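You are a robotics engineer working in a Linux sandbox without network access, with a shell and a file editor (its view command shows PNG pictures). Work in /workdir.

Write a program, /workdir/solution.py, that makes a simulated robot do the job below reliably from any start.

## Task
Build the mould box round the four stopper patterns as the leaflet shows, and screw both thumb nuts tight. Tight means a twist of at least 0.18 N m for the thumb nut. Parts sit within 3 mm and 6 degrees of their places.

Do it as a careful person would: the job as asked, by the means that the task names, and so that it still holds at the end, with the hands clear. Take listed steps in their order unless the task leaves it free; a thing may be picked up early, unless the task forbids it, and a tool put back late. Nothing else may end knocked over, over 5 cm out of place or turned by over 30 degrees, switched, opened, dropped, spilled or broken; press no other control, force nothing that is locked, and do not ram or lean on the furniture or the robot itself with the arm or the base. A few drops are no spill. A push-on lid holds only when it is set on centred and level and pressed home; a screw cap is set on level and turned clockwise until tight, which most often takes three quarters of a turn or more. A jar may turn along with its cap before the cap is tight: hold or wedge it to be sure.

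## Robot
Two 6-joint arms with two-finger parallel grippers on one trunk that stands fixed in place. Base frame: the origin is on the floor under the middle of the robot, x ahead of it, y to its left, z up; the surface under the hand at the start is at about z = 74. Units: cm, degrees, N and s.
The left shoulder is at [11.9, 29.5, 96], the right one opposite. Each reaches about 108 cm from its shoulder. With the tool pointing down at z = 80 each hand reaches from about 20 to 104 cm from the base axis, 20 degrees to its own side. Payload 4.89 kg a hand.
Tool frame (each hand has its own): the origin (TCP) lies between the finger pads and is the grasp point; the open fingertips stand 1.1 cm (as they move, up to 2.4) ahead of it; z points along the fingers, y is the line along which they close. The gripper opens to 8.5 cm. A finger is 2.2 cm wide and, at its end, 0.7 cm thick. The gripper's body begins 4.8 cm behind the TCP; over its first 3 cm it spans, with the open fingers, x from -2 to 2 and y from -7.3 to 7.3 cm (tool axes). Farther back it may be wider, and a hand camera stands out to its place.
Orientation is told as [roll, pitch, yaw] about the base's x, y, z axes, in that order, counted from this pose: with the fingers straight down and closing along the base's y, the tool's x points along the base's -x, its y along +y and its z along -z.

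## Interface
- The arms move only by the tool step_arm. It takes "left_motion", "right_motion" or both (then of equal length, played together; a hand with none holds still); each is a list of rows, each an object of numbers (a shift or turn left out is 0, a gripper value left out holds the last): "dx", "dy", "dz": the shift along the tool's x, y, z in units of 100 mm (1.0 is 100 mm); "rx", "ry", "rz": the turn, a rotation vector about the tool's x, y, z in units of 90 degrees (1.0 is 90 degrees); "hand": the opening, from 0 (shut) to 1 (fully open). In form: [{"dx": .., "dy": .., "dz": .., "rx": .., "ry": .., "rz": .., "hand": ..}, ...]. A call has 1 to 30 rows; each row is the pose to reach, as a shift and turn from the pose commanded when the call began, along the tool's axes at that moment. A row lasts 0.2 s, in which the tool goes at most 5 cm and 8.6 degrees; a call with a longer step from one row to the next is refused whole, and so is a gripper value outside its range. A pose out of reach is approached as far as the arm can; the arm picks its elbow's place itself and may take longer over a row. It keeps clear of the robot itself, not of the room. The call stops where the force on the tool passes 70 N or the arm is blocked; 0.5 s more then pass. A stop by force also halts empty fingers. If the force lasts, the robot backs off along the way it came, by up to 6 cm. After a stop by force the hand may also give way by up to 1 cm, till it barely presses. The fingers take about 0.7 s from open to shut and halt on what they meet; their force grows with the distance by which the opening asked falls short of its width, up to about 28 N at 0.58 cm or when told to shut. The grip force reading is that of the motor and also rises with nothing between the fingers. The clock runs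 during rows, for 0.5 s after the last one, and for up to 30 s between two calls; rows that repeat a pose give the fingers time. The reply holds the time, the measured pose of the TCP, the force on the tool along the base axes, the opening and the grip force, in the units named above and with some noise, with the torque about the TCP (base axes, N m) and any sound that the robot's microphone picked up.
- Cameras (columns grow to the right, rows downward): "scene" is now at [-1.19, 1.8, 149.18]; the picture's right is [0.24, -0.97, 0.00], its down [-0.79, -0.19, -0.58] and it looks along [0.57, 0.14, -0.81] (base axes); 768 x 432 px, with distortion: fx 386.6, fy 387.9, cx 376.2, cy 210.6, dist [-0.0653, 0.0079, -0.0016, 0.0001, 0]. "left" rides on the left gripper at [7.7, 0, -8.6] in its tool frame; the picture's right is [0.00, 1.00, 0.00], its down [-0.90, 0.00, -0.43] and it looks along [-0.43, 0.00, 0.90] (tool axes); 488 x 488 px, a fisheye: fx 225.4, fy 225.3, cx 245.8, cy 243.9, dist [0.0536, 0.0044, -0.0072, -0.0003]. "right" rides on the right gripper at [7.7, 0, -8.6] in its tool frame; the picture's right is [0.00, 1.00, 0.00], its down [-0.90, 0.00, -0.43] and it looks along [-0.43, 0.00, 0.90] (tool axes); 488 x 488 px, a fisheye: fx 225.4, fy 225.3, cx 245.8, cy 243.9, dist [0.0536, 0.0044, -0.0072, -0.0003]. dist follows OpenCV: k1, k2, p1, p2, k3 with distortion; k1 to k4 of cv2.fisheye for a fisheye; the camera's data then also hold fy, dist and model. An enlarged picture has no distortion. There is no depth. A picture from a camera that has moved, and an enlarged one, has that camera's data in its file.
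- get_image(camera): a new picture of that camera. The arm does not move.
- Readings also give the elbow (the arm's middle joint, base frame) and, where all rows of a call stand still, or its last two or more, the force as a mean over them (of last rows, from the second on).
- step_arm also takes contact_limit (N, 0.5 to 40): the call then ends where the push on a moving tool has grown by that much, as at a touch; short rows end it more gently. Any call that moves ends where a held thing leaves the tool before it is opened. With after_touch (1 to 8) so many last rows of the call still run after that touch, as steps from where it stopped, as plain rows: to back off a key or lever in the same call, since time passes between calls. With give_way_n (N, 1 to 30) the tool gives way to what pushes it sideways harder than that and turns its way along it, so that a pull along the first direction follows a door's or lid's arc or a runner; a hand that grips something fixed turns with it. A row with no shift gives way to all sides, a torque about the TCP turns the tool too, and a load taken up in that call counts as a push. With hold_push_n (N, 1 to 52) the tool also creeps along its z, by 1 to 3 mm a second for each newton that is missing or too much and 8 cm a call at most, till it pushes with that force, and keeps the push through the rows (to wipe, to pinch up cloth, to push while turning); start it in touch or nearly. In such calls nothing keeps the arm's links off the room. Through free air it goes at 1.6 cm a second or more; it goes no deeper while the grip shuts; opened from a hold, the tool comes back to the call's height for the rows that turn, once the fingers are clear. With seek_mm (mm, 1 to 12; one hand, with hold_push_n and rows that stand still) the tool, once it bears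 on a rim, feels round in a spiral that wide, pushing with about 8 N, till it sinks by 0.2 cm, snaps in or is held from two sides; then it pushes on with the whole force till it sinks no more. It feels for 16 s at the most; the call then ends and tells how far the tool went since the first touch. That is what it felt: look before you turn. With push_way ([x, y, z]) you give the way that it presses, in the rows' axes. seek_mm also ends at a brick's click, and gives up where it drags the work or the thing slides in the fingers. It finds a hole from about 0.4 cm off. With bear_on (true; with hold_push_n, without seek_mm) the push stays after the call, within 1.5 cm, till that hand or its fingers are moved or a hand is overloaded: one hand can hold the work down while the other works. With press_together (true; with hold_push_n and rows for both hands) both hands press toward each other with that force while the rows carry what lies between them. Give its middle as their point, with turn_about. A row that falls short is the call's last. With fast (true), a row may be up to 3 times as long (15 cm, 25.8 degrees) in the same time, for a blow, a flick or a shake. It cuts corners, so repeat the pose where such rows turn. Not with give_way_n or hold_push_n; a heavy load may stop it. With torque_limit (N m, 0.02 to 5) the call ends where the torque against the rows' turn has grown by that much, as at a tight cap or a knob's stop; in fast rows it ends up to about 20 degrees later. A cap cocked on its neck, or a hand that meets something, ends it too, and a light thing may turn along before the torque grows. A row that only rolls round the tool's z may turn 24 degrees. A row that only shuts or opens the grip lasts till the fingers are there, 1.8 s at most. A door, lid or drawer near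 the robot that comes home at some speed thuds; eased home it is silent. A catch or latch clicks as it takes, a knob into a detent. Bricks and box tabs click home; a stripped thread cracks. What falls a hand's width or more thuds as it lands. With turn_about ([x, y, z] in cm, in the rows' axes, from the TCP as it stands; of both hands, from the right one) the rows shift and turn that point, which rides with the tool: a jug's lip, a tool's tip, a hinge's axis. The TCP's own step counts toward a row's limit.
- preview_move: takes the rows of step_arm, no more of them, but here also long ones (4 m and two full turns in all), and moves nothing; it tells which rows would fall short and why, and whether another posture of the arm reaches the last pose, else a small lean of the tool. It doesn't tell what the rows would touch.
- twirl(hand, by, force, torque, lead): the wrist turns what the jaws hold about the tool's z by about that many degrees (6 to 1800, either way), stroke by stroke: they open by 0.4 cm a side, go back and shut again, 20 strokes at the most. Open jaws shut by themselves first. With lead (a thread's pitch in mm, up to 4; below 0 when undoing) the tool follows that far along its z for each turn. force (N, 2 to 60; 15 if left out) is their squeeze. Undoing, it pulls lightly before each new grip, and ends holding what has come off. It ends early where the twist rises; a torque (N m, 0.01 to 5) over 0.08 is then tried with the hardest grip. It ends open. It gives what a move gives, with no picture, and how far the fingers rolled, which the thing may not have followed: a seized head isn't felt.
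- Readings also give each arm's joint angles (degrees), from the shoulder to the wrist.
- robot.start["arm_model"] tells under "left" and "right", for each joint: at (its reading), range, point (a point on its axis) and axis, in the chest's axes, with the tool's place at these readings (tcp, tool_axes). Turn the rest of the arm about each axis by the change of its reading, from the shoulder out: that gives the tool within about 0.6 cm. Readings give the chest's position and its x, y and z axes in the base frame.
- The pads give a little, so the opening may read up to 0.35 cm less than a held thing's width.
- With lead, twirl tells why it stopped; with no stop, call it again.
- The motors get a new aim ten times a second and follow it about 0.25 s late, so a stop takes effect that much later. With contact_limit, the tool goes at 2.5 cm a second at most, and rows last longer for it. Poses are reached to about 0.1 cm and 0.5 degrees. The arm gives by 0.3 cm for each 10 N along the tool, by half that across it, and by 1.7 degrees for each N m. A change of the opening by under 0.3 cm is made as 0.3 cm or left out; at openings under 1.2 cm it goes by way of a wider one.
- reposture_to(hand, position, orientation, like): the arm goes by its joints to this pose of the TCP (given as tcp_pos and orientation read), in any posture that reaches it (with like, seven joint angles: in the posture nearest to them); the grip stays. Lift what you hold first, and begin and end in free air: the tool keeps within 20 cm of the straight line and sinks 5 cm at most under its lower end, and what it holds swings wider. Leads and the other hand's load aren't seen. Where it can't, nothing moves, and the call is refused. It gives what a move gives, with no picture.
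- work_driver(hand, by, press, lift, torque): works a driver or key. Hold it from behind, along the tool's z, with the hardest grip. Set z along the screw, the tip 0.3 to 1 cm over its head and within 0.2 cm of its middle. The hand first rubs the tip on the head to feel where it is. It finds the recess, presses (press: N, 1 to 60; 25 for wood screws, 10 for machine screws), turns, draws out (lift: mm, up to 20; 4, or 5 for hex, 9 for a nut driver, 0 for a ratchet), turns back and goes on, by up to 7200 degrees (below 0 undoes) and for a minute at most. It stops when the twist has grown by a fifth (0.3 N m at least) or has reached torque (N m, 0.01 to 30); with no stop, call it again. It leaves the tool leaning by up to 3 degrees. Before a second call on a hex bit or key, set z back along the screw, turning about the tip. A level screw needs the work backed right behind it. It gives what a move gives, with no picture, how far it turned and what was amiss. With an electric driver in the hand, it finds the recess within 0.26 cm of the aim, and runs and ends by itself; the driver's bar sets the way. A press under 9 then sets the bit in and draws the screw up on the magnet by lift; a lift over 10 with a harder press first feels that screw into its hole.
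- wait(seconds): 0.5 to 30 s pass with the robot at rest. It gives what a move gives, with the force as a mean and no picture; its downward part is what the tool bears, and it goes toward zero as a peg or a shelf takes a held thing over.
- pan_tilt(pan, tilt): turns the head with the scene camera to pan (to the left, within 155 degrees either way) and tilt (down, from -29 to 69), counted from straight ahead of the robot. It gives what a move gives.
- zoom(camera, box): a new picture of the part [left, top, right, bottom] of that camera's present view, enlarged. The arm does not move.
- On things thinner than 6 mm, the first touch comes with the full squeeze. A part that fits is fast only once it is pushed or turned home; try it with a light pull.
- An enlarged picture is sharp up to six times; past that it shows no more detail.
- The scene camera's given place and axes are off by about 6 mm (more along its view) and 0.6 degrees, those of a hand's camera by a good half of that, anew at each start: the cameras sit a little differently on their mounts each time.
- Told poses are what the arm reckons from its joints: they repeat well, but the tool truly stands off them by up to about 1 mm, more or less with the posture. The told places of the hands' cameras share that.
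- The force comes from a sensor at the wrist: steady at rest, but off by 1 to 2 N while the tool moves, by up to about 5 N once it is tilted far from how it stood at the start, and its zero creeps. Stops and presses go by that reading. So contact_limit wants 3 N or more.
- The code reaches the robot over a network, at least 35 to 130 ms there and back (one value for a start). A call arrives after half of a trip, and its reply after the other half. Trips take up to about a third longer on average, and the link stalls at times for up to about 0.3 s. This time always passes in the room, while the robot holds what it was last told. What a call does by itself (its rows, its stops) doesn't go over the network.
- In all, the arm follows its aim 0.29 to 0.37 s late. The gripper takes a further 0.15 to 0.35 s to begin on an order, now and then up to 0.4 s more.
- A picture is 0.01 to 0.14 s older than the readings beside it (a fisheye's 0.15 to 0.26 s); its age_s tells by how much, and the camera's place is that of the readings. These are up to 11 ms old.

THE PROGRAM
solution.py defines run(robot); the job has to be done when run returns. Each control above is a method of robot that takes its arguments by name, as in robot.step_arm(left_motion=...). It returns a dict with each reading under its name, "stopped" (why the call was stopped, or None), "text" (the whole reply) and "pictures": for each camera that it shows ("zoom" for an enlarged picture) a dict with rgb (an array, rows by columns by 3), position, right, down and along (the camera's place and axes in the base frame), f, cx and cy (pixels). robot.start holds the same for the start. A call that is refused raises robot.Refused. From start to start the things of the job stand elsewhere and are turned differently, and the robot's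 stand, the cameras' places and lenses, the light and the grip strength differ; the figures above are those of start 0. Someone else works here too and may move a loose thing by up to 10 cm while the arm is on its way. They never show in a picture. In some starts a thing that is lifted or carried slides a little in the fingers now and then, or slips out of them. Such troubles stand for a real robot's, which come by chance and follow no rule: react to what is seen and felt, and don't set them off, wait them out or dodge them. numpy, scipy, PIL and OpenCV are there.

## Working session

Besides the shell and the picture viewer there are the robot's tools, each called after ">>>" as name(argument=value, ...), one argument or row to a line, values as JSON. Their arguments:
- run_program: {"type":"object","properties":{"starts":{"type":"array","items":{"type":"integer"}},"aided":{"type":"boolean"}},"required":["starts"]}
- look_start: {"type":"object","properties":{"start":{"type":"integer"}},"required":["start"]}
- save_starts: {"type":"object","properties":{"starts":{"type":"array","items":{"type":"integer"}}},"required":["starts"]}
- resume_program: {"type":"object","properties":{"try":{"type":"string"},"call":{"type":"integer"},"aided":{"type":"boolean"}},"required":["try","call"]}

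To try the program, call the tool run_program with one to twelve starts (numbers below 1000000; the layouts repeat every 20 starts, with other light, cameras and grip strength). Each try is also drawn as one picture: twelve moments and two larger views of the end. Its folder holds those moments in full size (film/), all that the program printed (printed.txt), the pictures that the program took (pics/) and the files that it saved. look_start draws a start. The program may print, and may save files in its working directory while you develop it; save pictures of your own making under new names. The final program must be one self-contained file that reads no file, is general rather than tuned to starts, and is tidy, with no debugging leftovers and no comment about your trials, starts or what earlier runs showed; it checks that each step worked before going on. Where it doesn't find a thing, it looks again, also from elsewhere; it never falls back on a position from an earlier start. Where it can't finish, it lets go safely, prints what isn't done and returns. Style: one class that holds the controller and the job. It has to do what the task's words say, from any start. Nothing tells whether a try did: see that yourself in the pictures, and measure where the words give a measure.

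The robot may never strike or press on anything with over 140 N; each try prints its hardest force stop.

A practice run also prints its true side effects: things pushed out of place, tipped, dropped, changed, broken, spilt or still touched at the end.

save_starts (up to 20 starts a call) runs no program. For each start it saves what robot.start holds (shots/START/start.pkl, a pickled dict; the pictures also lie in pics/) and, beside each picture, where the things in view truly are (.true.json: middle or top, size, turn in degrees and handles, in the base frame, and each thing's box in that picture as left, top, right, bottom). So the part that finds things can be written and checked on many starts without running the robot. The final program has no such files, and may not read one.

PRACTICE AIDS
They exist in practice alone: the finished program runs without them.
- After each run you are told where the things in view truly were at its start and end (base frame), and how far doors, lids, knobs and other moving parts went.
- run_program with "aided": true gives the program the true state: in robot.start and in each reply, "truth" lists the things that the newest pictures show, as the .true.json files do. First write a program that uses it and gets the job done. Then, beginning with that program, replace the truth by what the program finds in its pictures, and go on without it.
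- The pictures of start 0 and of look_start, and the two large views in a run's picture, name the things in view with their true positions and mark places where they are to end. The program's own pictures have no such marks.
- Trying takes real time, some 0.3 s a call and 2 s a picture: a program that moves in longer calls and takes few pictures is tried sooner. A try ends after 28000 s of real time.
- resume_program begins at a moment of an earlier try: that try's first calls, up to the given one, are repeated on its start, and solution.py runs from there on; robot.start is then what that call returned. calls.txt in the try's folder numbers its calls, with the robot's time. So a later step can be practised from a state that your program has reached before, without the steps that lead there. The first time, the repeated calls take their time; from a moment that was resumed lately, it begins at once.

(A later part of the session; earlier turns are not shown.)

View /workdir/view/a.png

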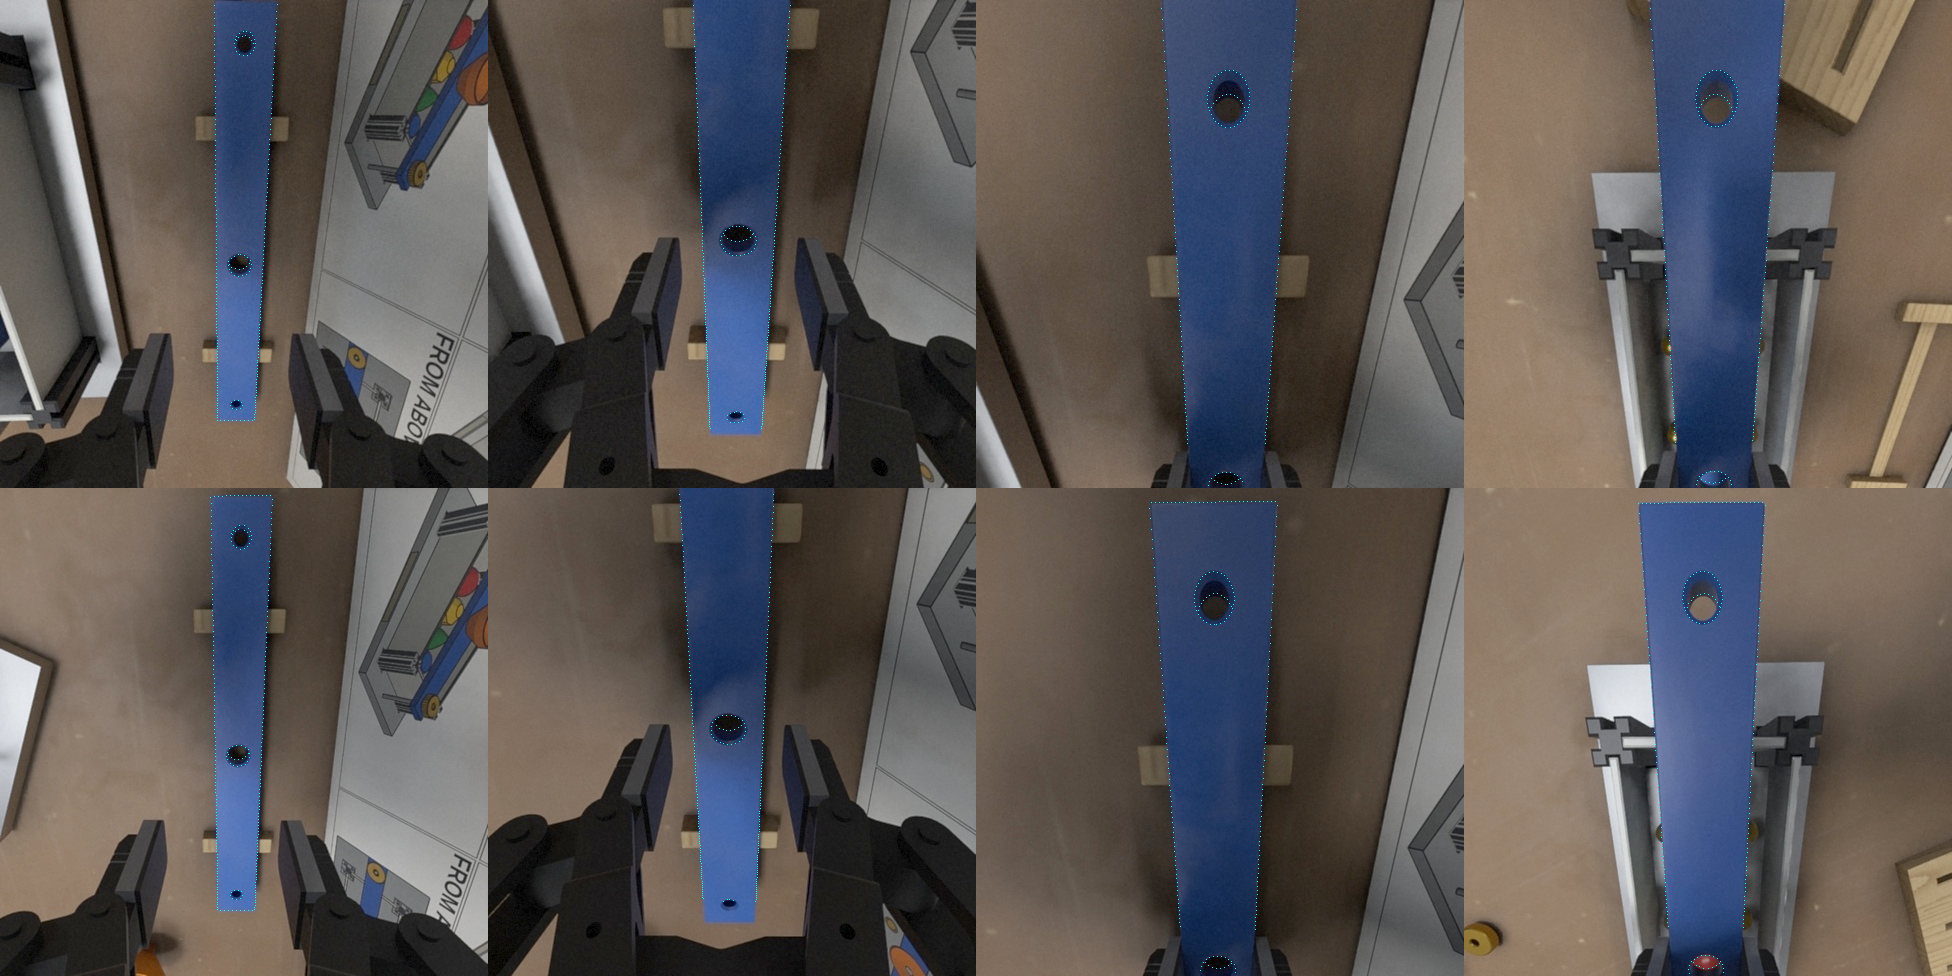

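```bash
cd /workdir && cat build.sh && cat src/dev.py && sed -n 1,420p src/a_core.py
```

```text
#!/bin/bash
# build.sh [final | path/to/experiment.py]
cd /workdir
if [ "$1" = final ]; then cat src/a_core.py src/b_job.py | grep -v '# DEV$' > solution.py
else cat src/a_core.py src/b_job.py src/dev.py $1 > solution.py; fi
python -c "import ast;ast.parse(open('solution.py').read())" && python -m pyflakes solution.py 2>/dev/null | head


import os, pickle, time, traceback
class Dev:
    def __init__(s):
        s.f=None; s.n=0; s.calls=0; s.t0=time.time(); s.pics=[]; s.hook=None
    def fmt(s,a):
        if isinstance(a,np.ndarray): return np.array2string(a,precision=2,suppress_small=True,separator=',',max_line_width=200).replace(' ','')
        if isinstance(a,(float,np.floating)): return '%.2f'%a
        return str(a)
    def log(s,*a):
        if s.f is None: s.f=open('log.txt','w'); os.makedirs('ov',exist_ok=True); os.makedirs('raw',exist_ok=True)
        print(*[s.fmt(x) for x in a],file=s.f,flush=True)
    def step(s,b,r,n,options,aim):
        s.calls+=1; h=b.side; s.truth=r.get('truth',getattr(s,'truth',None))
        head=r['text'].split('time:')[0].strip().replace('\n',' ')
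        s.log('   .',s.calls,h[0],'t%.0f'%r['time'],'n%d'%n,{k:v for k,v in options.items() if k!='push_way'} or '' if isinstance(options,dict) else options,np.array(r[h+'_tcp_pos'])+b.bias[h],np.array(r[h+'_orientation']),'e',np.array(r[h+'_tcp_pos'])+b.bias[h]-aim[:3,3],'F',np.array(r[h+'_ft_force']),'M',np.array(r[h+'_moment']),'w',r[h+'_gripper_width'],r[h+'_gripper_force'],'STOP '+str(r['stopped']).replace('the commanded pose is now the measured one','').replace('the force on the tool changed by as much as was asked','touch').split('; the commanded')[0] if r['stopped'] else '',('rolled %s'%r.get('fingers rolled')) if 'twirl' in options else '', *[f'{k}={v}' for k,v in r.items() if 'sound' in k or 'heard' in k])
    def picture(s,b,view,picture):
        s.calls+=1; s.n+=1; view.n=s.n
        if s.f is None: s.log('start')
        cv2.imwrite('raw/%03d.jpg'%s.n,picture['rgb'][...,::-1],[cv2.IMWRITE_JPEG_QUALITY,96])
        s.pics.append(dict(n=s.n,call=s.calls,side=b.side,pic={k:v for k,v in picture.items() if k!='rgb'},tone=b.tone[b.side],opening=b.opening(),correction=b.correction[b.side]))
    def fit(s,b,tag,view,kind,before,after,quality,support):
        d=inverse(before)@after
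        s.log('  fit',tag,'#%d'%view.n,kind.name,after[:3,3],'yaw',yaw_of(after),'d',d[:3,3],turn_vector(d),'q',float(quality),'sup',float(support))
        s.pics[-1].setdefault('fits',[]).append(dict(tag=tag,kind=kind.name,before=before,after=after,free=np.packbits(view.free>0)))
        s.overlay(tag,view,kind,after,quality,support)
    def overlay(s,tag,view,kind,after,quality,support):
        im=(255*(view.rgb/255.)**.75*(.6+.4*view.free[...,None])).astype(np.uint8)
        for u in project(view,carry(after,trace(view,kind,after)[0])):
            if 0<=u[0]<487 and 0<=u[1]<487: im[int(round(u[1])),int(round(u[0]))]=(0,255,255)
        cv2.putText(im,'%d %s %s q%.2f s%.2f'%(view.n,tag,kind.name,quality,support),(4,16),0,.5,(255,255,0))
        cv2.imwrite('ov/%03d_%s.jpg'%(view.n,tag),im[...,::-1],[cv2.IMWRITE_JPEG_QUALITY,93])
    def survey(s,b):
        s.log('survey plate',b.plate[:2,3],yaw_of(b.plate),' '.join('%s%.2f(%.0f,%.0f)'%(p.kind.name[:3],getattr(p,'quality',0),*p.pose[:2,3]) for p in b.parts))
        im=cv2.applyColorMap(np.clip(b.height*8+(b.height>0)*30,0,255).astype(np.uint8),cv2.COLORMAP_TURBO); im[footprint(b.known_solids())]=255
        cv2.imwrite('ov/%03d_map.png'%s.n,im[::-1,::-1])
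    def located(s,b,views,kind,frame):
        s.log('located',kind.name,[v.n for v in views],*(['none'] if frame is None else [middle_of(kind,frame),'tilt',tilt_of(frame),'yaw',yaw_of(frame)]))
        s.pics[-1]['search']=dict(kind=kind.name,views=[v.n for v in views],free=[np.packbits(v.free>0) for v in views],frame=frame)
        if frame is not None and len(views)<5:
            for v in views: s.overlay('loc',v,kind,frame,0,0)
        return frame
    def lifted(s,b):
        if s.hook: s.hook(b)
    def run(s,cls,robot):
        b=cls(robot)
        try: (experiment(b) if 'experiment' in globals() else b.run())
        except Exception as e:
            s.log(traceback.format_exc()); print('EXC',repr(e))
        s.log('END filled',sum(x.filled for x in b.seats),'calls',s.calls,'real',time.time()-s.t0,'sim',b.now['time'])
        pickle.dump(s.pics,open('views.pkl','wb'))
dev=Dev()
"""Builds the mould box of the leaflet with two arms and their hand cameras.

Lengths are in cm and angles in degrees. A pose is a 4 x 4 matrix. A part's own
frame has its origin in the middle of its foot and z upward, as it is built in.
"""
from collections import Counter
from functools import lru_cache
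from itertools import combinations, product, takewhile
from types import SimpleNamespace

import cv2
import numpy as np
from scipy import ndimage
from scipy.optimize import least_squares
from scipy.spatial import ConvexHull
from scipy.spatial.transform import Rotation

# ---------------------------------------------------------------------- geometry

UP = np.array([0.0, 0.0, 1.0])
TOOL_DOWN = np.diag([-1.0, 1.0, -1.0])


def turn(vector):
    return Rotation.from_rotvec(np.asarray(vector, float), degrees=True).as_matrix()


def turn_vector(matrix):
    return Rotation.from_matrix(matrix[:3, :3]).as_rotvec(degrees=True)


def pose(place=(0, 0, 0), axes=np.eye(3)):
    matrix = np.eye(4)
    matrix[:3, :3], matrix[:3, 3] = axes, place
    return matrix


def upright(x, y, z, yaw=0.0):
    return pose((x, y, z), turn((0, 0, yaw)))


def nudge(step):
    """The pose of a shift (first three numbers) and a rotation vector (last three)."""
    return pose(step[:3], turn(step[3:]))


def step_of(frame):
    return np.r_[frame[:3, 3], turn_vector(frame)]


def raised(frame, height):
    return pose(height * UP) @ frame


def inverse(frame):
    return pose(-frame[:3, :3].T @ frame[:3, 3], frame[:3, :3].T)


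def carry(frame, points):
    return np.asarray(points, float) @ frame[:3, :3].T + frame[:3, 3]


def yaw_of(frame):
    return np.degrees(np.arctan2(frame[1, 0], frame[0, 0]))


def tilt_of(frame):
    return np.degrees(np.arccos(np.clip(frame[2, 2], -1, 1)))


def wrap(angle, period=360.0):
    return (angle + period / 2) % period - period / 2


def gap(first, second):
    """The distance of two poses, seen from above."""
    return float(np.hypot(*(first[:2, 3] - second[:2, 3])))


def circle(radius, z, x=0.0, y=0.0, count=40):
    angle = np.linspace(0, 2 * np.pi, count, endpoint=False)
    return np.c_[x + radius * np.cos(angle), y + radius * np.sin(angle), np.full(count, z)]


def rectangle(half_x, half_y, z, x=0.0, y=0.0):
    return np.array([(x + i * half_x, y + j * half_y, z)
                     for i, j in ((1, 1), (-1, 1), (-1, -1), (1, -1))], float)


def lathe(profile, x=0.0, y=0.0, count=40):
    """The corners of a convex body of revolution, from its (radius, z) profile."""
    return np.vstack([circle(radius, z, x, y, count) for radius, z in profile])


def block(half_x, half_y, low, high, x=0.0, y=0.0, bevel=0.0):
    levels = [(0, low), (0, high)] if not bevel else [
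        (bevel, low), (0, low + bevel), (0, high - bevel), (bevel, high)]
    return np.vstack([rectangle(half_x - cut, half_y - cut, z, x, y) for cut, z in levels])


# ---------------------------------------------------------------------- the kit

TABLE = 74.0
DECK = 1.8                          # the top of the base plate, over its foot
QUARTERS = ((1, 1), (-1, 1), (-1, -1), (1, -1))
RING_X = (-5.1, -1.7, 1.7, 5.1)
DOME_PINS = [(3.4 * i, 2.72 * j) for i, j in QUARTERS]
POCKET_X, POCKET_Y, POCKET_DEPTH = 8.5, 4.2, 1.0
POCKETS = [(POCKET_X * i, POCKET_Y * j) for i, j in QUARTERS]
STUD_X, STUD_TOP = 11.2, 9.7
WALL_HEIGHT, BAR_HEIGHT = 6.0, 1.0
SHANK = lathe([(1.06, 0), (1.06, 1.9)])


def shape(name, colour, solids, marks=(), bores=(), fold=0, foot=0.0, pinch=(0, 0, 0), rests=(0, 87)):
    """A kind of part: convex solids, closed lines on its top and bottom faces, and bores as (radius, x).

    After fold degrees it looks the same again (0 if round), and it is laid out foot cm over
    the table. pinch tells how wide it is where it is gripped, how high up that is, and how
    far the fingertips reach past there. rests are the tilts at which it may lie after a fall."""
    corners = np.vstack(solids)
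    half, height = np.abs(corners[:, :2]).max(0), corners[:, 2].max()
    bores = [[circle(radius, z, x) for z in (0, height)] for radius, x in bores]
    return SimpleNamespace(name=name, colour=colour, solids=solids, corners=corners, marks=list(marks) + sum(bores, []), bores=bores, fold=fold,
                           foot=foot, rests=rests, width=pinch[0], waist=pinch[1], bite=pinch[2], half=half,
                           height=height, size=max(half[0], height / 2), flat=fold == 180, ends_alike=fold >= 90)


def wall(name, half, pinch):
    return shape(name, "white", [block(half, 0.205, 0, WALL_HEIGHT)], fold=180, foot=0.5, pinch=pinch,
                 marks=[rectangle(half, 0.205, z) for z in (0, WALL_HEIGHT)], rests=(0, 20, 38, 54, 67, 79, 90))


def octagon(profile):
    return lathe(profile, count=8) @ turn((0, 0, 22.5))


PLATE = shape("base plate", "white", [block(12.785, 6.78, DECK - 0.01, DECK)], fold=180, marks=(
    [circle(1.33, DECK, x) for x in RING_X] + [rectangle(1.15, 1.15, DECK, x, y) for x, y in POCKETS]))
STUDS = shape("studs", "white", [lathe([(0.3, DECK), (0.3, STUD_TOP)], i * STUD_X, count=12) for i in (-1, 1)])
PATTERNS = {
    "red": shape("ball pattern", "red", pinch=(2.72, 3.05, 1.1), solids=[SHANK, lathe(
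        [(1.38 * np.sin(a), 3.05 + 1.38 * np.cos(a)) for a in np.linspace(0.05, 2.6, 16)])]),
    "yellow": shape("faceted pattern", "yellow", pinch=(2.6, 3.05, 1.1), fold=45, marks=[octagon([(0.71, 4.45)])],
                    solids=[SHANK, octagon([(1.0, 1.9), (1.43, 2.53), (1.43, 3.59), (0.71, 4.45)])],
                    rests=(0, 87, 180)),
    "green": shape("pointed pattern", "green", pinch=(2.62, 2.7, 1.1), solids=[SHANK, lathe(
        [(1.0, 1.9), (1.23, 2.15), (1.32, 2.6), (1.2, 3.2), (0.95, 3.8), (0.18, 5.03)])]),
    "blue": shape("drum pattern", "blue", pinch=(2.68, 2.8, 1.1), rests=(0, 87, 180), solids=[SHANK, lathe(
        [(1.06, 1.85), (1.35, 2.0), (1.35, 3.52), (1.16, 3.91)])]),
}
DOME = shape("locating dome", "yellow", pinch=(1.38, 0.75, 0.45), rests=(0, 90), solids=[lathe(
    [(0.68, 0)] + [(0.68 * np.cos(a), 1.19 + 0.58 * np.sin(a)) for a in np.linspace(0, 1.5, 7)])])
POST = shape("corner post", "black", pinch=(2.0, 5.7, 1.2), fold=90, rests=(0, 90), solids=[
    block(0.5, 0.5, 0, 7.0)] + [block(0.375, 0.375, 0, 7.0, 0.625 * i, 0.625 * j, bevel=0.15) for i, j in QUARTERS])
LONG_WALL = wall("long wall", 7.91, pinch=(0.4, 4.9, 1.1))
SHORT_WALL = wall("short wall", 3.61, pinch=(0.4, 5.3, 0.7))
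WALLS = (LONG_WALL, SHORT_WALL)
BAR = shape("clamp bar", "blue", [block(12.79, 1.405, 0, BAR_HEIGHT)], pinch=(2.8, 0.5, 0.8), fold=180, foot=1.2,
            bores=((0.7, 0), (0.48, -STUD_X), (0.48, STUD_X)), rests=(0, 45, 90))
NUT = shape("thumb nut", "yellow", pinch=(2.72, 0.9, 0.55), rests=(0, 90, 180),
            marks=[circle(0.44, 1.39), circle(0.75, 0)],
            solids=[lathe([(0.75, 0), (0.75, 0.39)]), lathe([(1.41, 0.39), (1.41, 1.32), (1.34, 1.39)])])
FUNNEL = shape("funnel", "orange", pinch=(4.38, 3.75, 1.0), rests=(0, 62, 180), marks=[circle(2.07, 4.24)],
               solids=[lathe([(0.51, 0), (0.51, 1.3)]), lathe([(0.7, 1.3), (2.2, 3.23), (2.2, 4.24)])])
RACK = block(10.0, 6.4, -0.5, 1.4)
SLOTS = [(LONG_WALL, 0, 4.4), (LONG_WALL, 0, 0), (SHORT_WALL, -4.8, -4.4), (SHORT_WALL, 4.8, -4.4)]
RACKED = shape("racked walls", "white", [kind.corners + (x, y, 0) for kind, x, y in SLOTS], fold=180, foot=0.5)
LOOSE_KINDS = [BAR, FUNNEL, *PATTERNS.values(), NUT, POST, DOME]


def placed(kind, frame):
    return [carry(frame, solid) for solid in kind.solids]


def middle_of(kind, frame):
    return carry(frame, (0, 0, kind.height / 2))


def heights(kind, frame):
    return carry(frame, kind.corners)[:, 2]


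def turned(kind, vector):
    """A turn about the part's middle, in its own frame."""
    return pose((0, 0, kind.height / 2), turn(vector)) @ pose((0, 0, -kind.height / 2))


def on_table(kind, frame):
    return raised(frame, TABLE - heights(kind, frame).min())


def is_home(kind, place, frame):
    """Whether a part's pose is within the allowed distance and tilt of its place."""
    return (np.linalg.norm(middle_of(kind, place) - middle_of(kind, frame)) < 0.28
            and tilt_of(inverse(place) @ frame) < 5)


def make_seats(colours):
    """The places on the plate in the leaflet's order, given the colours of its rings.

    A seat's pose is that of the gripped part, with the fingers closing along its y. It may
    be turned by the turns. The part is caught depth cm over it, the hand keeps aside of
    the part's axis by that much along the plate's y, and it may lean if it is roomy."""
    def seat(kind, x, y, z, depth, yaw=0.0, turns=(0, 180), aside=0.0, roomy=False):
        return SimpleNamespace(kind=kind, pose=upright(x, y, z, yaw), depth=depth, turns=turns,
                               aside=aside, roomy=roomy, filled=False)

    rim = DECK + WALL_HEIGHT
    top = rim + BAR_HEIGHT
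    return ([seat(PATTERNS[colour], x, 0, DECK, 1.05, 22.5 * (colour == "yellow"))
             for colour, x in zip(colours, RING_X)]
            + [seat(DOME, x, y, DECK, 0.7, 90, aside=0.4 * np.sign(y)) for x, y in DOME_PINS]
            + [seat(POST, x, y, DECK - POCKET_DEPTH, POCKET_DEPTH, turns=range(0, 360, 90)) for x, y in POCKETS]
            + [seat(LONG_WALL, 0, i * POCKET_Y, DECK, WALL_HEIGHT, roomy=True) for i in (-1, 1)]
            + [seat(SHORT_WALL, i * POCKET_X, 0, DECK, WALL_HEIGHT, 90, roomy=True) for i in (-1, 1)]
            + [seat(BAR, 0, 0, rim, STUD_TOP - rim, roomy=True)]
            + [seat(NUT, i * STUD_X, 0, top, STUD_TOP - top, turns=range(0, 360, 30)) for i in (-1, 1)]
            + [seat(FUNNEL, 0, 0, top - 1.3, 1.3, turns=range(0, 360, 30), roomy=True)])


# ---------------------------------------------------------------------- the arms

SIDES = {"left": 1, "right": -1}
WIDE_OPEN = 8.5
MOUNT = pose((7.68, 0, -8.555), turn((0, -25.54, 0)) @ turn((0, 0, 90)))     # a hand's camera, as told


def other_side(side):
    return "left" if side == "right" else "right"


def tip_reach(opening):
    """How far the fingertips stand ahead of the TCP."""
    return float(np.interp(opening, (0.5, 1.45, 2.65, 4.43, 6.05, 8.53), (2.44, 2.42, 2.38, 2.19, 1.87, 1.07)))


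def finger_solids(opening):
    """Pads, their backs and the linkages, in the tool frame."""
    tip, inner, solids = tip_reach(opening), opening / 2, []
    for side in (-1, 1):
        linkage = [(1.5, inner, tip - 3.8), (1.5, inner + 1.4, tip - 3.7), (1.3, inner + 3.3, tip - 4.3),
                   (1.9, inner / 2, -3.6), (1.3, 7.0, -7.0), (1.5, 6.8, -8.2), (2.0, 0.5, -8.2)]
        solids += [block(1.1, 0.35, tip - 3.8, tip, y=side * (inner + 0.35)),
                   block(0.8, 0.35, tip - 4.2, tip - 0.6, y=side * (inner + 1.05)),
                   np.array([(i * x, side * y, z) for x, y, z in linkage for i in (-1, 1)])]
    return solids


PALM = block(1.5, 2.0, -8.0, -4.6)
HAND_BODY = [PALM, lathe([(3.8, -22.0), (3.8, -10.0)], count=12),
             block(1.3, 1.8, -12.0, -8.2, x=-4.3), block(1.8, 1.4, -12.0, -8.2, x=8.1)]


def edge_points(solid, spacing=1.0):
    """Points along the edges of a convex solid."""
    edges = {tuple(sorted(pair)) for face in ConvexHull(solid).simplices for pair in combinations(face, 2)}
    points = np.vstack([np.linspace(solid[i], solid[j], int(np.linalg.norm(solid[i] - solid[j]) / spacing) + 2)
                        for i, j in edges])
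    return points[np.unique(np.round(points / (0.6 * spacing)), axis=0, return_index=True)[1]]


@lru_cache(maxsize=None)
def hand_points(opening):
    return np.vstack([edge_points(solid, 0.9) for solid in finger_solids(opening)]
                     + [edge_points(solid, 2.5) for solid in HAND_BODY])


def hand_pose(place, yaw, lean=0.0):
    """The tool pointing down, with its fingertips swung ahead about their closing line by lean."""
    return pose(place, turn((0, 0, yaw)) @ turn((0, -lean, 0)) @ TOOL_DOWN)


def posture(side, tool):
    """How the arm stands with the tool at a pose: what is left of its reach and of its wrist's
    roll, the tool's yaw counted on from the arm's heading, and the wrist's joints."""
    shoulder = np.array([6.0, 42.0 * SIDES[side], 96.0])
    wrist = tool[:3, 3] - 24.2 * tool[:3, 2]
    out = wrist - shoulder
    heading = np.arctan2(out[1], out[0]) + SIDES[side] * np.arcsin(13.4 / max(np.hypot(*out[:2]), 13.4))
    across = np.array([-np.sin(heading), np.cos(heading), 0.0])
    link = np.cross(tool[:3, 2], across)
    link /= np.linalg.norm(link)
    forearm = wrist - 10 * link + 13.4 * SIDES[side] * across
    span = np.linalg.norm(forearm - shoulder)
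    roll = np.degrees(np.arccos(np.clip(-link @ tool[:3, 0], -1, 1)))
    twist = wrap(np.degrees(np.arctan2(-tool[0, 1], tool[1, 1]) - heading))
    return SimpleNamespace(reach=min(81.7 - span, span - 21), roll=175 - max(roll, abs(twist)),
                           yaw=np.degrees(heading) + twist, joints=np.array([wrist, wrist - 10 * link, forearm]))


def reachable(side, tool):
    arm = posture(side, tool)
    return arm.reach > 1.0 and arm.roll > 8


def strain(side, tool):
    """A cost that rises as the arm nears its limits or reaches across to the other side."""
    arm = posture(side, tool)
    return (2 * ramp(arm.reach, 8, 1) + ramp(arm.roll, 60, 8) + 0.2 * ramp(arm.roll, 175, 60)
            + 3 * ramp(tool[1, 3] * SIDES[side], 0, -45))


def crowding(room):
    """A cost that rises as the room round the hand shrinks."""
    return float(np.interp(room, (-3, 0, 0.4, 1.0, 2.0), (60, 25, 8, 1.5, 0)))


def pulled_in(side, tool):
    """The pose, shifted toward the shoulder as far as the arm's reach calls for."""
    inward = np.array([6.0, 42.0 * SIDES[side], tool[2, 3]]) - tool[:3, 3]
    for _ in range(4):
        short = 0.9 - posture(side, tool).reach
        if short < 0.01 or np.linalg.norm(inward) < 50:
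            break
        tool = pose(short * inward / np.linalg.norm(inward)) @ tool
    return tool


def between(side, start, goal, stride=4.0):
    """Poses from start to goal, a row apart, that keep the wrist's roll within its range."""
    yaws = [posture(side, tool).yaw for tool in (start, goal)]
    swings = [turn_vector(turn((0, 0, -yaw)) @ tool[:3, :3] @ TOOL_DOWN) for yaw, tool in zip(yaws, (start, goal))]
    shift, swing = goal[:3, 3] - start[:3, 3], swings[1] - swings[0]
    count = int(max(np.linalg.norm(shift) / stride, np.hypot(yaws[1] - yaws[0], np.linalg.norm(swing)) / 7.8)) + 1
    return [pose(start[:3, 3] + share * shift, turn((0, 0, yaws[0] + share * (yaws[1] - yaws[0])))
                 @ turn(swings[0] + share * swing) @ TOOL_DOWN) for share in np.arange(1, count + 1) / count]


def route(side, start, goal, z, back):
    """Poses that go up to the level z, across (back cm nearer to the robot) and down to the goal."""
    high = [raised(tool, max(z - tool[2, 3], 0)) for tool in (start, goal)]
    near = [pose((-np.clip(tool[0, 3] - 60, 0, back), 0, 0)) @ tool for tool in high]
    corners = [start, high[0], near[0], near[1], high[1], goal]
    return [pulled_in(side, tool) for first, second in zip(corners, corners[1:])
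            if second is goal or not np.allclose(first, second) for tool in between(side, first, second)]


# ---------------------------------------------------------------------- grips


def pinch_pose(kind, slant, pitch=0.0, aside=0.0):
    """The tool's pose in the frame of a part that it grips.

    Both are tipped about the closing line: the part by pitch, and the tool by slant. A slanting
    hand grips near the pads' lower corner, and a part on its side is gripped well off its foot."""
    corner = 0.7 * np.clip(slant / 30, -1, 1)
    waist = max(kind.waist, 1.1) if 45 < abs(pitch) < 135 else kind.waist
    pad = np.array([corner + aside, 0, tip_reach(kind.width) - kind.bite])
    return hand_pose((0, 0, waist), 0, pitch + slant) @ pose(-pad)


def edge_pinch(kind):
    """The tool's pose in the frame of a flat part that it grips by its long edges, near one end."""
    place = (min(kind.half[0] - 0.7, 5.0), tip_reach(kind.height) - kind.half[1] + 0.05, kind.height / 2)
    return pose(place, turn((90, 0, 0)))


def fingertips(opening):
    return rectangle(1.1, opening / 2 + 0.7, tip_reach(opening))


def grasps(kind, frame):
    """The ways to grip a part where it rests, the handiest first.

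    spin turns its frame so that the fingers close along y, or along z if they take it by its
    edges. steps counts how often it has to be laid down before it can be brought upright."""
    flips = [pose(), turned(kind, (180, 0, 0))][:1 + kind.ends_alike]
    found = []
    for flip, angle in product(flips, range(0, 360, kind.fold or 15)):
        spin = flip @ upright(0, 0, 0, angle)
        up = (frame @ spin)[2, :3]
        if kind.flat and up[1] > 0.6:
            found.append(SimpleNamespace(spin=spin, edgewise=True, width=kind.height, slant=0, pitch=0, steps=1,
                                         cost=12 + 10 * (1 - up[1])))
        if abs(up[1]) < (0.75 if kind.flat else 0.14):
            pitch = np.degrees(np.arctan2(-up[0], up[2]))
            for slant in range(-45, 46, 15):
                steps = int((abs(wrap(pitch + slant)) + 38) // 90)
                found.append(SimpleNamespace(spin=spin, edgewise=False, width=kind.width, slant=slant, pitch=pitch,
                                             steps=steps, cost=12 * steps + abs(slant) / 10 + 10 * up[1] ** 2))
    return sorted(found, key=lambda grasp: grasp.cost)


def squared(kind, frame):
    """The pose that a part takes between the pads: turned about its waist till its y is level, if it nearly is."""
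    if abs(frame[2, 1]) > 0.14:
        return frame
    waist = carry(frame, (0, 0, kind.waist))
    swing = turn(np.degrees(frame[2, 1]) * np.cross(UP, frame[:3, 1]))
    return pose(waist, swing) @ pose(-waist) @ frame


def gripping_pose(kind, frame, grasp, pinch):
    """The part's pose as it is gripped and the tool's, with the fingertips kept off what the part lies on."""
    frame = squared(kind, frame @ grasp.spin)
    ground = heights(kind, frame).min()
    ground = ground if ground > TABLE + 1.5 else TABLE
    sunk = ground + (0.05 if grasp.edgewise else 0.15) - carry(frame @ pinch, fingertips(grasp.width))[:, 2].min()
    return frame, raised(frame @ pinch, max(sunk, 0))


def drawn_back(tool, distance):
    """The tool drawn off a part, as near to straight up as its fingers allow."""
    way = UP - tool[2, 1] * tool[:3, 1]
    return pose(distance * way / way[2]) @ tool


def meeting(kind, giver, taker, grip):
    """Where two slanting hands meet to pass on a flat part that the giver holds by its edges.

    Gives the giver's pose, and the taker's in the frame of the held part."""
    options = []
    for flip, roll, yaw in product((0, 180), (-45, 45), range(0, 360, 15)):
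        side_up = turned(kind, (flip, 0, 0))
        pinch = side_up @ pose((min(edge_pinch(kind)[0, 3] - 4.6, 0), 0, 0)) @ pinch_pose(kind, 0)
        frame = upright(58, 0, TABLE + 28, yaw) @ pose(axes=turn((roll, 0, 0))) @ side_up
        tools = {giver: frame @ inverse(grip), taker: frame @ pinch}
        if all(tool[2, 2] < -0.5 and tool[1, 2] * SIDES[side] < -0.45 and reachable(side, tool)
               for side, tool in tools.items()):
```

```bash
cd /workdir && sed -n 420,700p src/a_core.py
```

```text
               for side, tool in tools.items()):
            options.append((sum(strain(side, tool) for side, tool in tools.items()), tools[giver], pinch))
    if not options:
        raise RuntimeError(f"the hands cannot pass the {kind.name} on")
    return min(options, key=lambda option: option[0])[1:]


def slide_spread(kind):
    """How far a part may have slid in the fingers. A dome is too small to tell its depth and tilt by."""
    return np.array((0.05, 0.1, 0.3, 1.5, 1.5, 0) if kind is DOME else (0.3, 0.2, 0.3, 5, 5, 0.5))


def threading(kind, depth):
    """The poses, in its seat's frame, by which a wall enters its two slots one end after the other."""
    half, poses = kind.half[0], []
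    for inward, first, second in ((0.15, 0.45, 1.5), (0.15, -0.6, 0.45), (-0.04, -0.6, 0.45),
                                  (-0.1, -0.6, -0.3), (0, -0.9, -0.9)):
        slope = np.degrees(np.arcsin((second - first) / (2 * half)))
        poses.append(pose((inward - half, 0, depth + first), turn((0, -slope, 0))) @ pose((half, 0, 0)))
    return poses


# ---------------------------------------------------------------------- pictures


def ramp(value, start, end):
    return np.clip((value - start) / (end - start), 0, 1)


def table_tone(rgb):
    """The table's log colour in a picture, or None where little of the table shows."""
    log = np.log(cv2.blur(rgb, (5, 5))[::4, ::4] + 6.0).reshape(-1, 3)
    red, blue = log[:, 0] - log[:, 1], log[:, 2] - log[:, 1]
    brown = (red > 0.06) & (red < 0.45) & (blue < -0.06) & (blue > -0.4) & (log[:, 1] > 3.7)
    brown &= np.abs(red + blue) < 0.14
    if brown.mean() < 0.25:
        return None
    return np.array([np.median(channel[brown]) for channel in (red, blue, log[:, 1])])


def roughness(image):
    return np.sqrt(np.maximum(cv2.blur(image * image, (5, 5)) - cv2.blur(image, (5, 5)) ** 2, 0))


def dip(view, image):
    """How far each pixel lies below what is round it, for spots as small as the parts."""
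    size = int(np.clip(4.5 * view.focal / max(view.told[2, 3] - TABLE - 8, 8), 15, 400))
    return cv2.morphologyEx(image, cv2.MORPH_BLACKHAT, np.ones((size, size), np.uint8))


def colour_score(view, colour):
    """How well each pixel has the colour, from 0 to 1, judged against the table's tone."""
    if colour not in view.scores:
        red, blue, light = view.tones
        warmth, edge = red - blue, red - 0.32 + 0.17 * blue
        view.scores[colour] = {
            "red": lambda: ramp(red, 0.4, 0.65) * ramp(blue, -0.55, -0.35) * ramp(blue, 0.3, 0.15),
            "green": lambda: ramp(red, -0.05, -0.3) * ramp(blue, -0.05, -0.2),
            "blue": lambda: ramp(blue, 0.2, 0.36) * ramp(red, 0.1, -0.05),
            "orange": lambda: ramp(edge, -0.08, 0.02) * ramp(blue, -0.25, -0.45),
            "yellow": lambda: ramp(edge, 0.04, -0.04) * ramp(red, -0.25, -0.1) * np.maximum(
                ramp(blue, -0.45, -0.7), ramp(blue, -0.2, -0.3) * ramp(light, 0.65, 0.8)),
            "black": lambda: (ramp(np.hypot(red, blue), 0.5, 0.35)
                              * np.maximum(ramp(light, -0.45, -0.8), ramp(warmth, 0.2, 0.1) * ramp(light, 0.25, 0.05))
                              * ramp(dip(view, cv2.blur(light + 1.5 * warmth, (3, 3))), 0.3, 0.6)),
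            "white": lambda: (ramp(np.hypot(red, blue), 0.24, 0.14) * ramp(light, -0.5, -0.25)),
            "table": lambda: (ramp(warmth, 0.08, 0.14) * ramp(warmth, 0.62, 0.54)
                              * ramp(np.abs(red + blue), 0.12, 0.08)
                              * ramp(light, -0.9, -0.7) * ramp(light, 0.5, 0.4) * ramp(roughness(light), 0.13, 0.08)),
        }[colour]().astype(np.float32)
    return view.scores[colour]


def project(view, points):
    local = carry(view.sight, points)
    return view.focal * local[..., :2] / np.maximum(local[..., 2:], 1.0) + view.centre


def point_at(view, pixel, z):
    """Where a pixel's ray meets the level z."""
    camera = inverse(view.sight)
    ray = camera[:3, :3] @ np.r_[(np.asarray(pixel) - view.centre) / view.focal, 1.0]
    return camera[:3, 3] + ray * (z - camera[2, 3]) / min(ray[2], -1e-3)


def paint(mask, outlines):
    for outline in outlines:
        hull = cv2.convexHull(np.clip(outline, -2e4, 2e4).astype(np.float32))
        cv2.fillConvexPoly(mask, np.round(hull[:, 0] * 16).astype(np.int32), 1, shift=4)
    return mask


def cover(view, solids):
    """The pixels that the solids (base frame) cover, with a small rim."""
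    outlines = [project(view, solid) for solid in solids if carry(view.sight, solid)[:, 2].min() > 1]
    rim = 2 * int(1.5 + view.focal / 300) + 1
    return cv2.dilate(paint(np.zeros(view.free.shape, np.uint8), outlines), np.ones((rim, rim)))


def hide(view, solids):
    """The view with the solids masked out as well."""
    return SimpleNamespace(**{**vars(view), "free": view.free * (1 - cover(view, solids))})


def pick_pixels(image, pixels):
    pixels = np.asarray(pixels, np.float32)
    return cv2.remap(image, pixels[..., 0], pixels[..., 1], cv2.INTER_LINEAR)


def match(view, kind, frame, slack):
    """Slides the part's silhouette over its colour, by up to slack cm.

    Gives how well it fills the silhouette and no more (1 at best) and the shifted pose,
    or None where too little of the place shows."""
    middle = middle_of(kind, frame)
    depth = carry(view.sight, middle)[2]
    if depth < 4:
        return None
    shrink = min(1.0, 16 * depth / view.focal)
    per_cm = shrink * view.focal / depth
    outlines = [project(view, carry(frame, solid)) * shrink for solid in kind.solids]
    rim, room = int(0.45 * per_cm + 1.5), int(slack * per_cm + 1)
    low = np.floor(np.vstack(outlines).min(0)) - rim - 1
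    size = (np.ceil(np.vstack(outlines).max(0)) + rim + 2 - low).astype(int)
    if size.max() > 1500 or (low + size < 0).any() or (low > shrink * np.array(view.free.shape[::-1])).any():
        return None
    inside = paint(np.zeros(size[::-1], np.uint8), [outline - low for outline in outlines])
    around = cv2.dilate(inside, cv2.getStructuringElement(cv2.MORPH_ELLIPSE, (2 * rim + 1,) * 2)) - inside
    warp = np.array([[shrink, 0, room - low[0]], [0, shrink, room - low[1]]])
    score, free = (cv2.warpAffine(image, warp, tuple(int(n) for n in size + 2 * room))
                   for image in (colour_score(view, kind.colour), view.free))
    means, shown = [], []
    for region in (inside.astype(np.float32), around.astype(np.float32)):
        seen = cv2.matchTemplate(free, region, cv2.TM_CCORR)
        means.append(cv2.matchTemplate(score * free, region, cv2.TM_CCORR) / np.maximum(seen, 1))
        shown.append(seen / region.sum())
    if shown[0][room, room] < 0.55 or shown[1][room, room] < 0.25:
        return None
    quality = np.where((shown[0] > 0.5) & (shown[1] > 0.2), means[0] - 1.8 * means[1], -1)
    row, column = np.unravel_index(quality.argmax(), quality.shape)
    pixel = project(view, middle) + np.array([column - room, row - room]) / shrink
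    return float(quality.max()), pose(point_at(view, pixel, middle[2]) - middle) @ frame


def along_loop(loop, flat, spacing):
    """Evenly spread points of a closed line and the normals of its picture there."""
    ahead = np.roll(flat, -1, 0) - flat
    length = np.linalg.norm(ahead, axis=1) + 1e-9
    marks = np.arange(spacing / 2, min(length.sum(), 6000), spacing)
    starts = np.cumsum(length) - length
    leg = np.searchsorted(starts, marks, side="right") - 1
    share = ((marks - starts[leg]) / length[leg])[:, None]
    normal = ahead[leg][:, ::-1] * (1, -1) / length[leg, None]
    return loop[leg] * (1 - share) + np.roll(loop, -1, 0)[leg] * share, normal


def outside(outline, pixels):
    """How far the pixels lie outside the convex hull of an outline, below 0 if within."""
    corners = cv2.convexHull(outline.astype(np.float32))[:, 0]
    outward = (np.roll(corners, -1, 0) - corners)[:, ::-1] * (1, -1)
    outward /= np.linalg.norm(outward, axis=1, keepdims=True) + 1e-9
    return (pixels @ outward.T - (corners * outward).sum(1)).max(1)


def trace(view, kind, frame, spacing=4.0):
    """The points of a part where the view shows an edge, their normals in the picture,
    and whether each lies on the silhouette (its normal then points outward)."""
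    def flat(points):
        return project(view, carry(frame, points))

    found, outlines = [], [flat(solid) for solid in kind.solids]
    for solid, outline in zip(kind.solids, outlines):
        hull = cv2.convexHull(outline.astype(np.float32), returnPoints=False)[:, 0]
        points, normals = along_loop(solid[hull], outline[hull], spacing)
        keep = np.ones(len(points), bool)
        for other in outlines:
            keep &= other is outline or outside(other, flat(points) + 1.5 * normals) > 1.0
        found.append((points[keep], normals[keep], np.ones(keep.sum(), bool)))
    eye = inverse(view.sight @ frame)[2, 3]
    for mark in kind.marks:
        if eye > kind.height if mark[0, 2] > 0 else eye < 0:
            points, normals = along_loop(mark, flat(mark), spacing)
            found.append((points, normals, np.zeros(len(points), bool)))
    for far, near in (bore if eye > 0 else bore[::-1] for bore in kind.bores):
        points, normals = along_loop(far, flat(far), spacing)
        keep = outside(flat(near), flat(points)) < -1.0
        found.append((points[keep], normals[keep], np.zeros(keep.sum(), bool)))
    points, normals, outer = (np.concatenate(column) for column in zip(*found))
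    shown = pick_pixels(view.free, project(view, carry(frame, points))[None])[0] > 0.99
    return points[shown], normals[shown], outer[shown]


def find_edges(view, kind, frame, radius):
    """Looks for each traced point's edge within radius pixels along its normal.

    Gives the points, the normals, the edges' pixels and a weight (0 where there is none)."""
    points, normals, outer = trace(view, kind, frame)
    if len(points) < 4:
        return np.zeros((0, 3)), np.zeros((0, 2)), np.zeros((0, 2)), np.zeros(0)
    pixels = project(view, carry(frame, points))
    steps = np.arange(-radius - 3, radius + 3.1, 0.5)
    lines = pixels[:, None] + steps[:, None] * normals[:, None]
    tangents = normals[:, None, ::-1] * (1, -1)
    root = np.sqrt(sum(pick_pixels(view.rgb, lines + side * tangents) + 6.0 for side in (-1, 0, 1)) / 3 / view.light)
    colours = 2 * root - root.mean(2, keepdims=True)
    slope = np.linalg.norm(ndimage.gaussian_filter1d(colours, 1.5, axis=1, order=1), axis=2) * 2
    own = pick_pixels(colour_score(view, kind.colour), lines)
    drop = np.roll(own, 5, 1) - np.roll(own, -5, 1)
    merit = np.sqrt(slope) * np.where(outer[:, None], np.clip(0.35 + drop, 0.1, 1), 1)
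    merit *= np.exp(-0.5 * (steps / (0.5 + radius)) ** 2) * (np.abs(steps) <= radius)
    merit *= (slope >= np.roll(slope, 1, 1)) & (slope >= np.roll(slope, -1, 1))
    merit *= pick_pixels(view.free, lines) > 0.99
    rows, best = np.arange(len(points)), np.clip(merit.argmax(1), 1, len(steps) - 2)
    before, peak, after = (slope[rows, best + i] for i in (-1, 0, 1))
    offset = steps[best] + 0.25 * np.clip((before - after) / (before - 2 * peak + after - 1e-9), -1, 1)
    return points, normals, pixels + offset[:, None] * normals, ramp(peak, 0.012, 0.04) * (merit.max(1) > 0)


def fit(views, kind, frame, spread, search=0.25, base_axes=False):
    """Pulls a part's pose onto the edges in the views.

    spread holds how far each of its six freedoms (about its middle, in its own or the base's axes)
    may be off, search how far the edges may be. Gives the pose and the share of edges that agree,
    which is lowered where those disagree that tell how far along its x the part lies."""
    stiffness = 1 / np.maximum(np.asarray(spread, float), 1e-4) ** 2
    centre = pose((0, 0, kind.height / 2), frame[:3, :3].T if base_axes else np.eye(3))
    total, current, support = np.zeros(6), frame, 0.0
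    for share in (1.0, 0.6, 0.35, 0.2, 0.0, 0.0) if views else ():
        sightings = []
        for view in views:
            depth = max(carry(view.sight, current[:3, 3])[2], 4.0)
            radius = max(2.5, share * search * view.focal / depth)
            sightings.append((view, radius, *find_edges(view, kind, current, radius)))
        for _ in range(3):
            curvature, pull, agreed, telling = np.diag(stiffness), -stiffness * total, [], []
            for view, radius, points, normals, edges, weight in sightings:
                local = carry(view.sight @ current, points)
                miss = ((edges - project(view, carry(current, points))) * normals).sum(1)
                towards = np.c_[normals, -(normals * local[:, :2]).sum(1) / local[:, 2]]
                towards = towards * view.focal / local[:, 2:] @ (view.sight @ current @ centre)[:3, :3]
                slope = np.c_[towards, np.radians(np.cross(carry(inverse(centre), points), towards))]
                agreed.append((np.abs(miss) < 1.0 + view.focal / 1500) & (weight > 0))
                telling.append((towards @ centre[0, :3]) ** 2)
                weight = weight / (1 + (3 * miss / radius) ** 2) / 4
                curvature = curvature + slope.T @ (slope * weight[:, None])
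                pull = pull + slope.T @ (weight * miss)
            total = total + np.linalg.solve(curvature, pull)
            current = frame @ centre @ nudge(total) @ inverse(centre)
        agreed, telling = np.concatenate(agreed), np.concatenate(telling)
        support = agreed.sum() / max(len(agreed), 25)
        support = min(support, (support + telling[agreed].sum() / (telling.sum() + 1e-9)) / 2)
    return current, float(support)


def fit_along(views, kind, frame, spread, reach, **options):
    """Like fit, but a long part is also tried up to reach cm farther along, either way."""
    fits = []
    for shift in sorted(np.arange(-reach, reach + 0.1, 0.5), key=abs) if kind.flat else [0]:
        fits.append(fit(views, kind, frame @ pose((shift, 0, 0)), spread, **options))
        if fits[-1][1] > 0.85:
            break
    return max(fits, key=lambda option: option[1])


def calibrate(groups, frame):
    """Finds from views of the base plate how the camera truly sits on its mount.

    Within a group of views only the wrist has rolled, so they share the arm's own small error.
    Gives the camera's correction, the plate's pose and the share of edges that agree."""
    sightings = []
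    for group, views in enumerate(groups):
        for view in views:
            seen, _ = fit([view], PLATE, frame, (1, 1, 0.5, 0, 0, 2), search=0.8)
            sightings.append((group, view, *find_edges(view, PLATE, seen, 2.5)))

    def misses(guess):
        found = []
        for group, view, points, normals, edges, weight in sightings:
            plate = pose(guess[9:].reshape(-1, 3)[group]) @ frame @ upright(*guess[6:8], 0, guess[8])
            trial = SimpleNamespace(sight=inverse(view.told @ nudge(guess[:6])), focal=view.focal, centre=view.centre)
            found.append(((edges - project(trial, carry(plate, points))) * normals).sum(1)[weight > 0.3])
```

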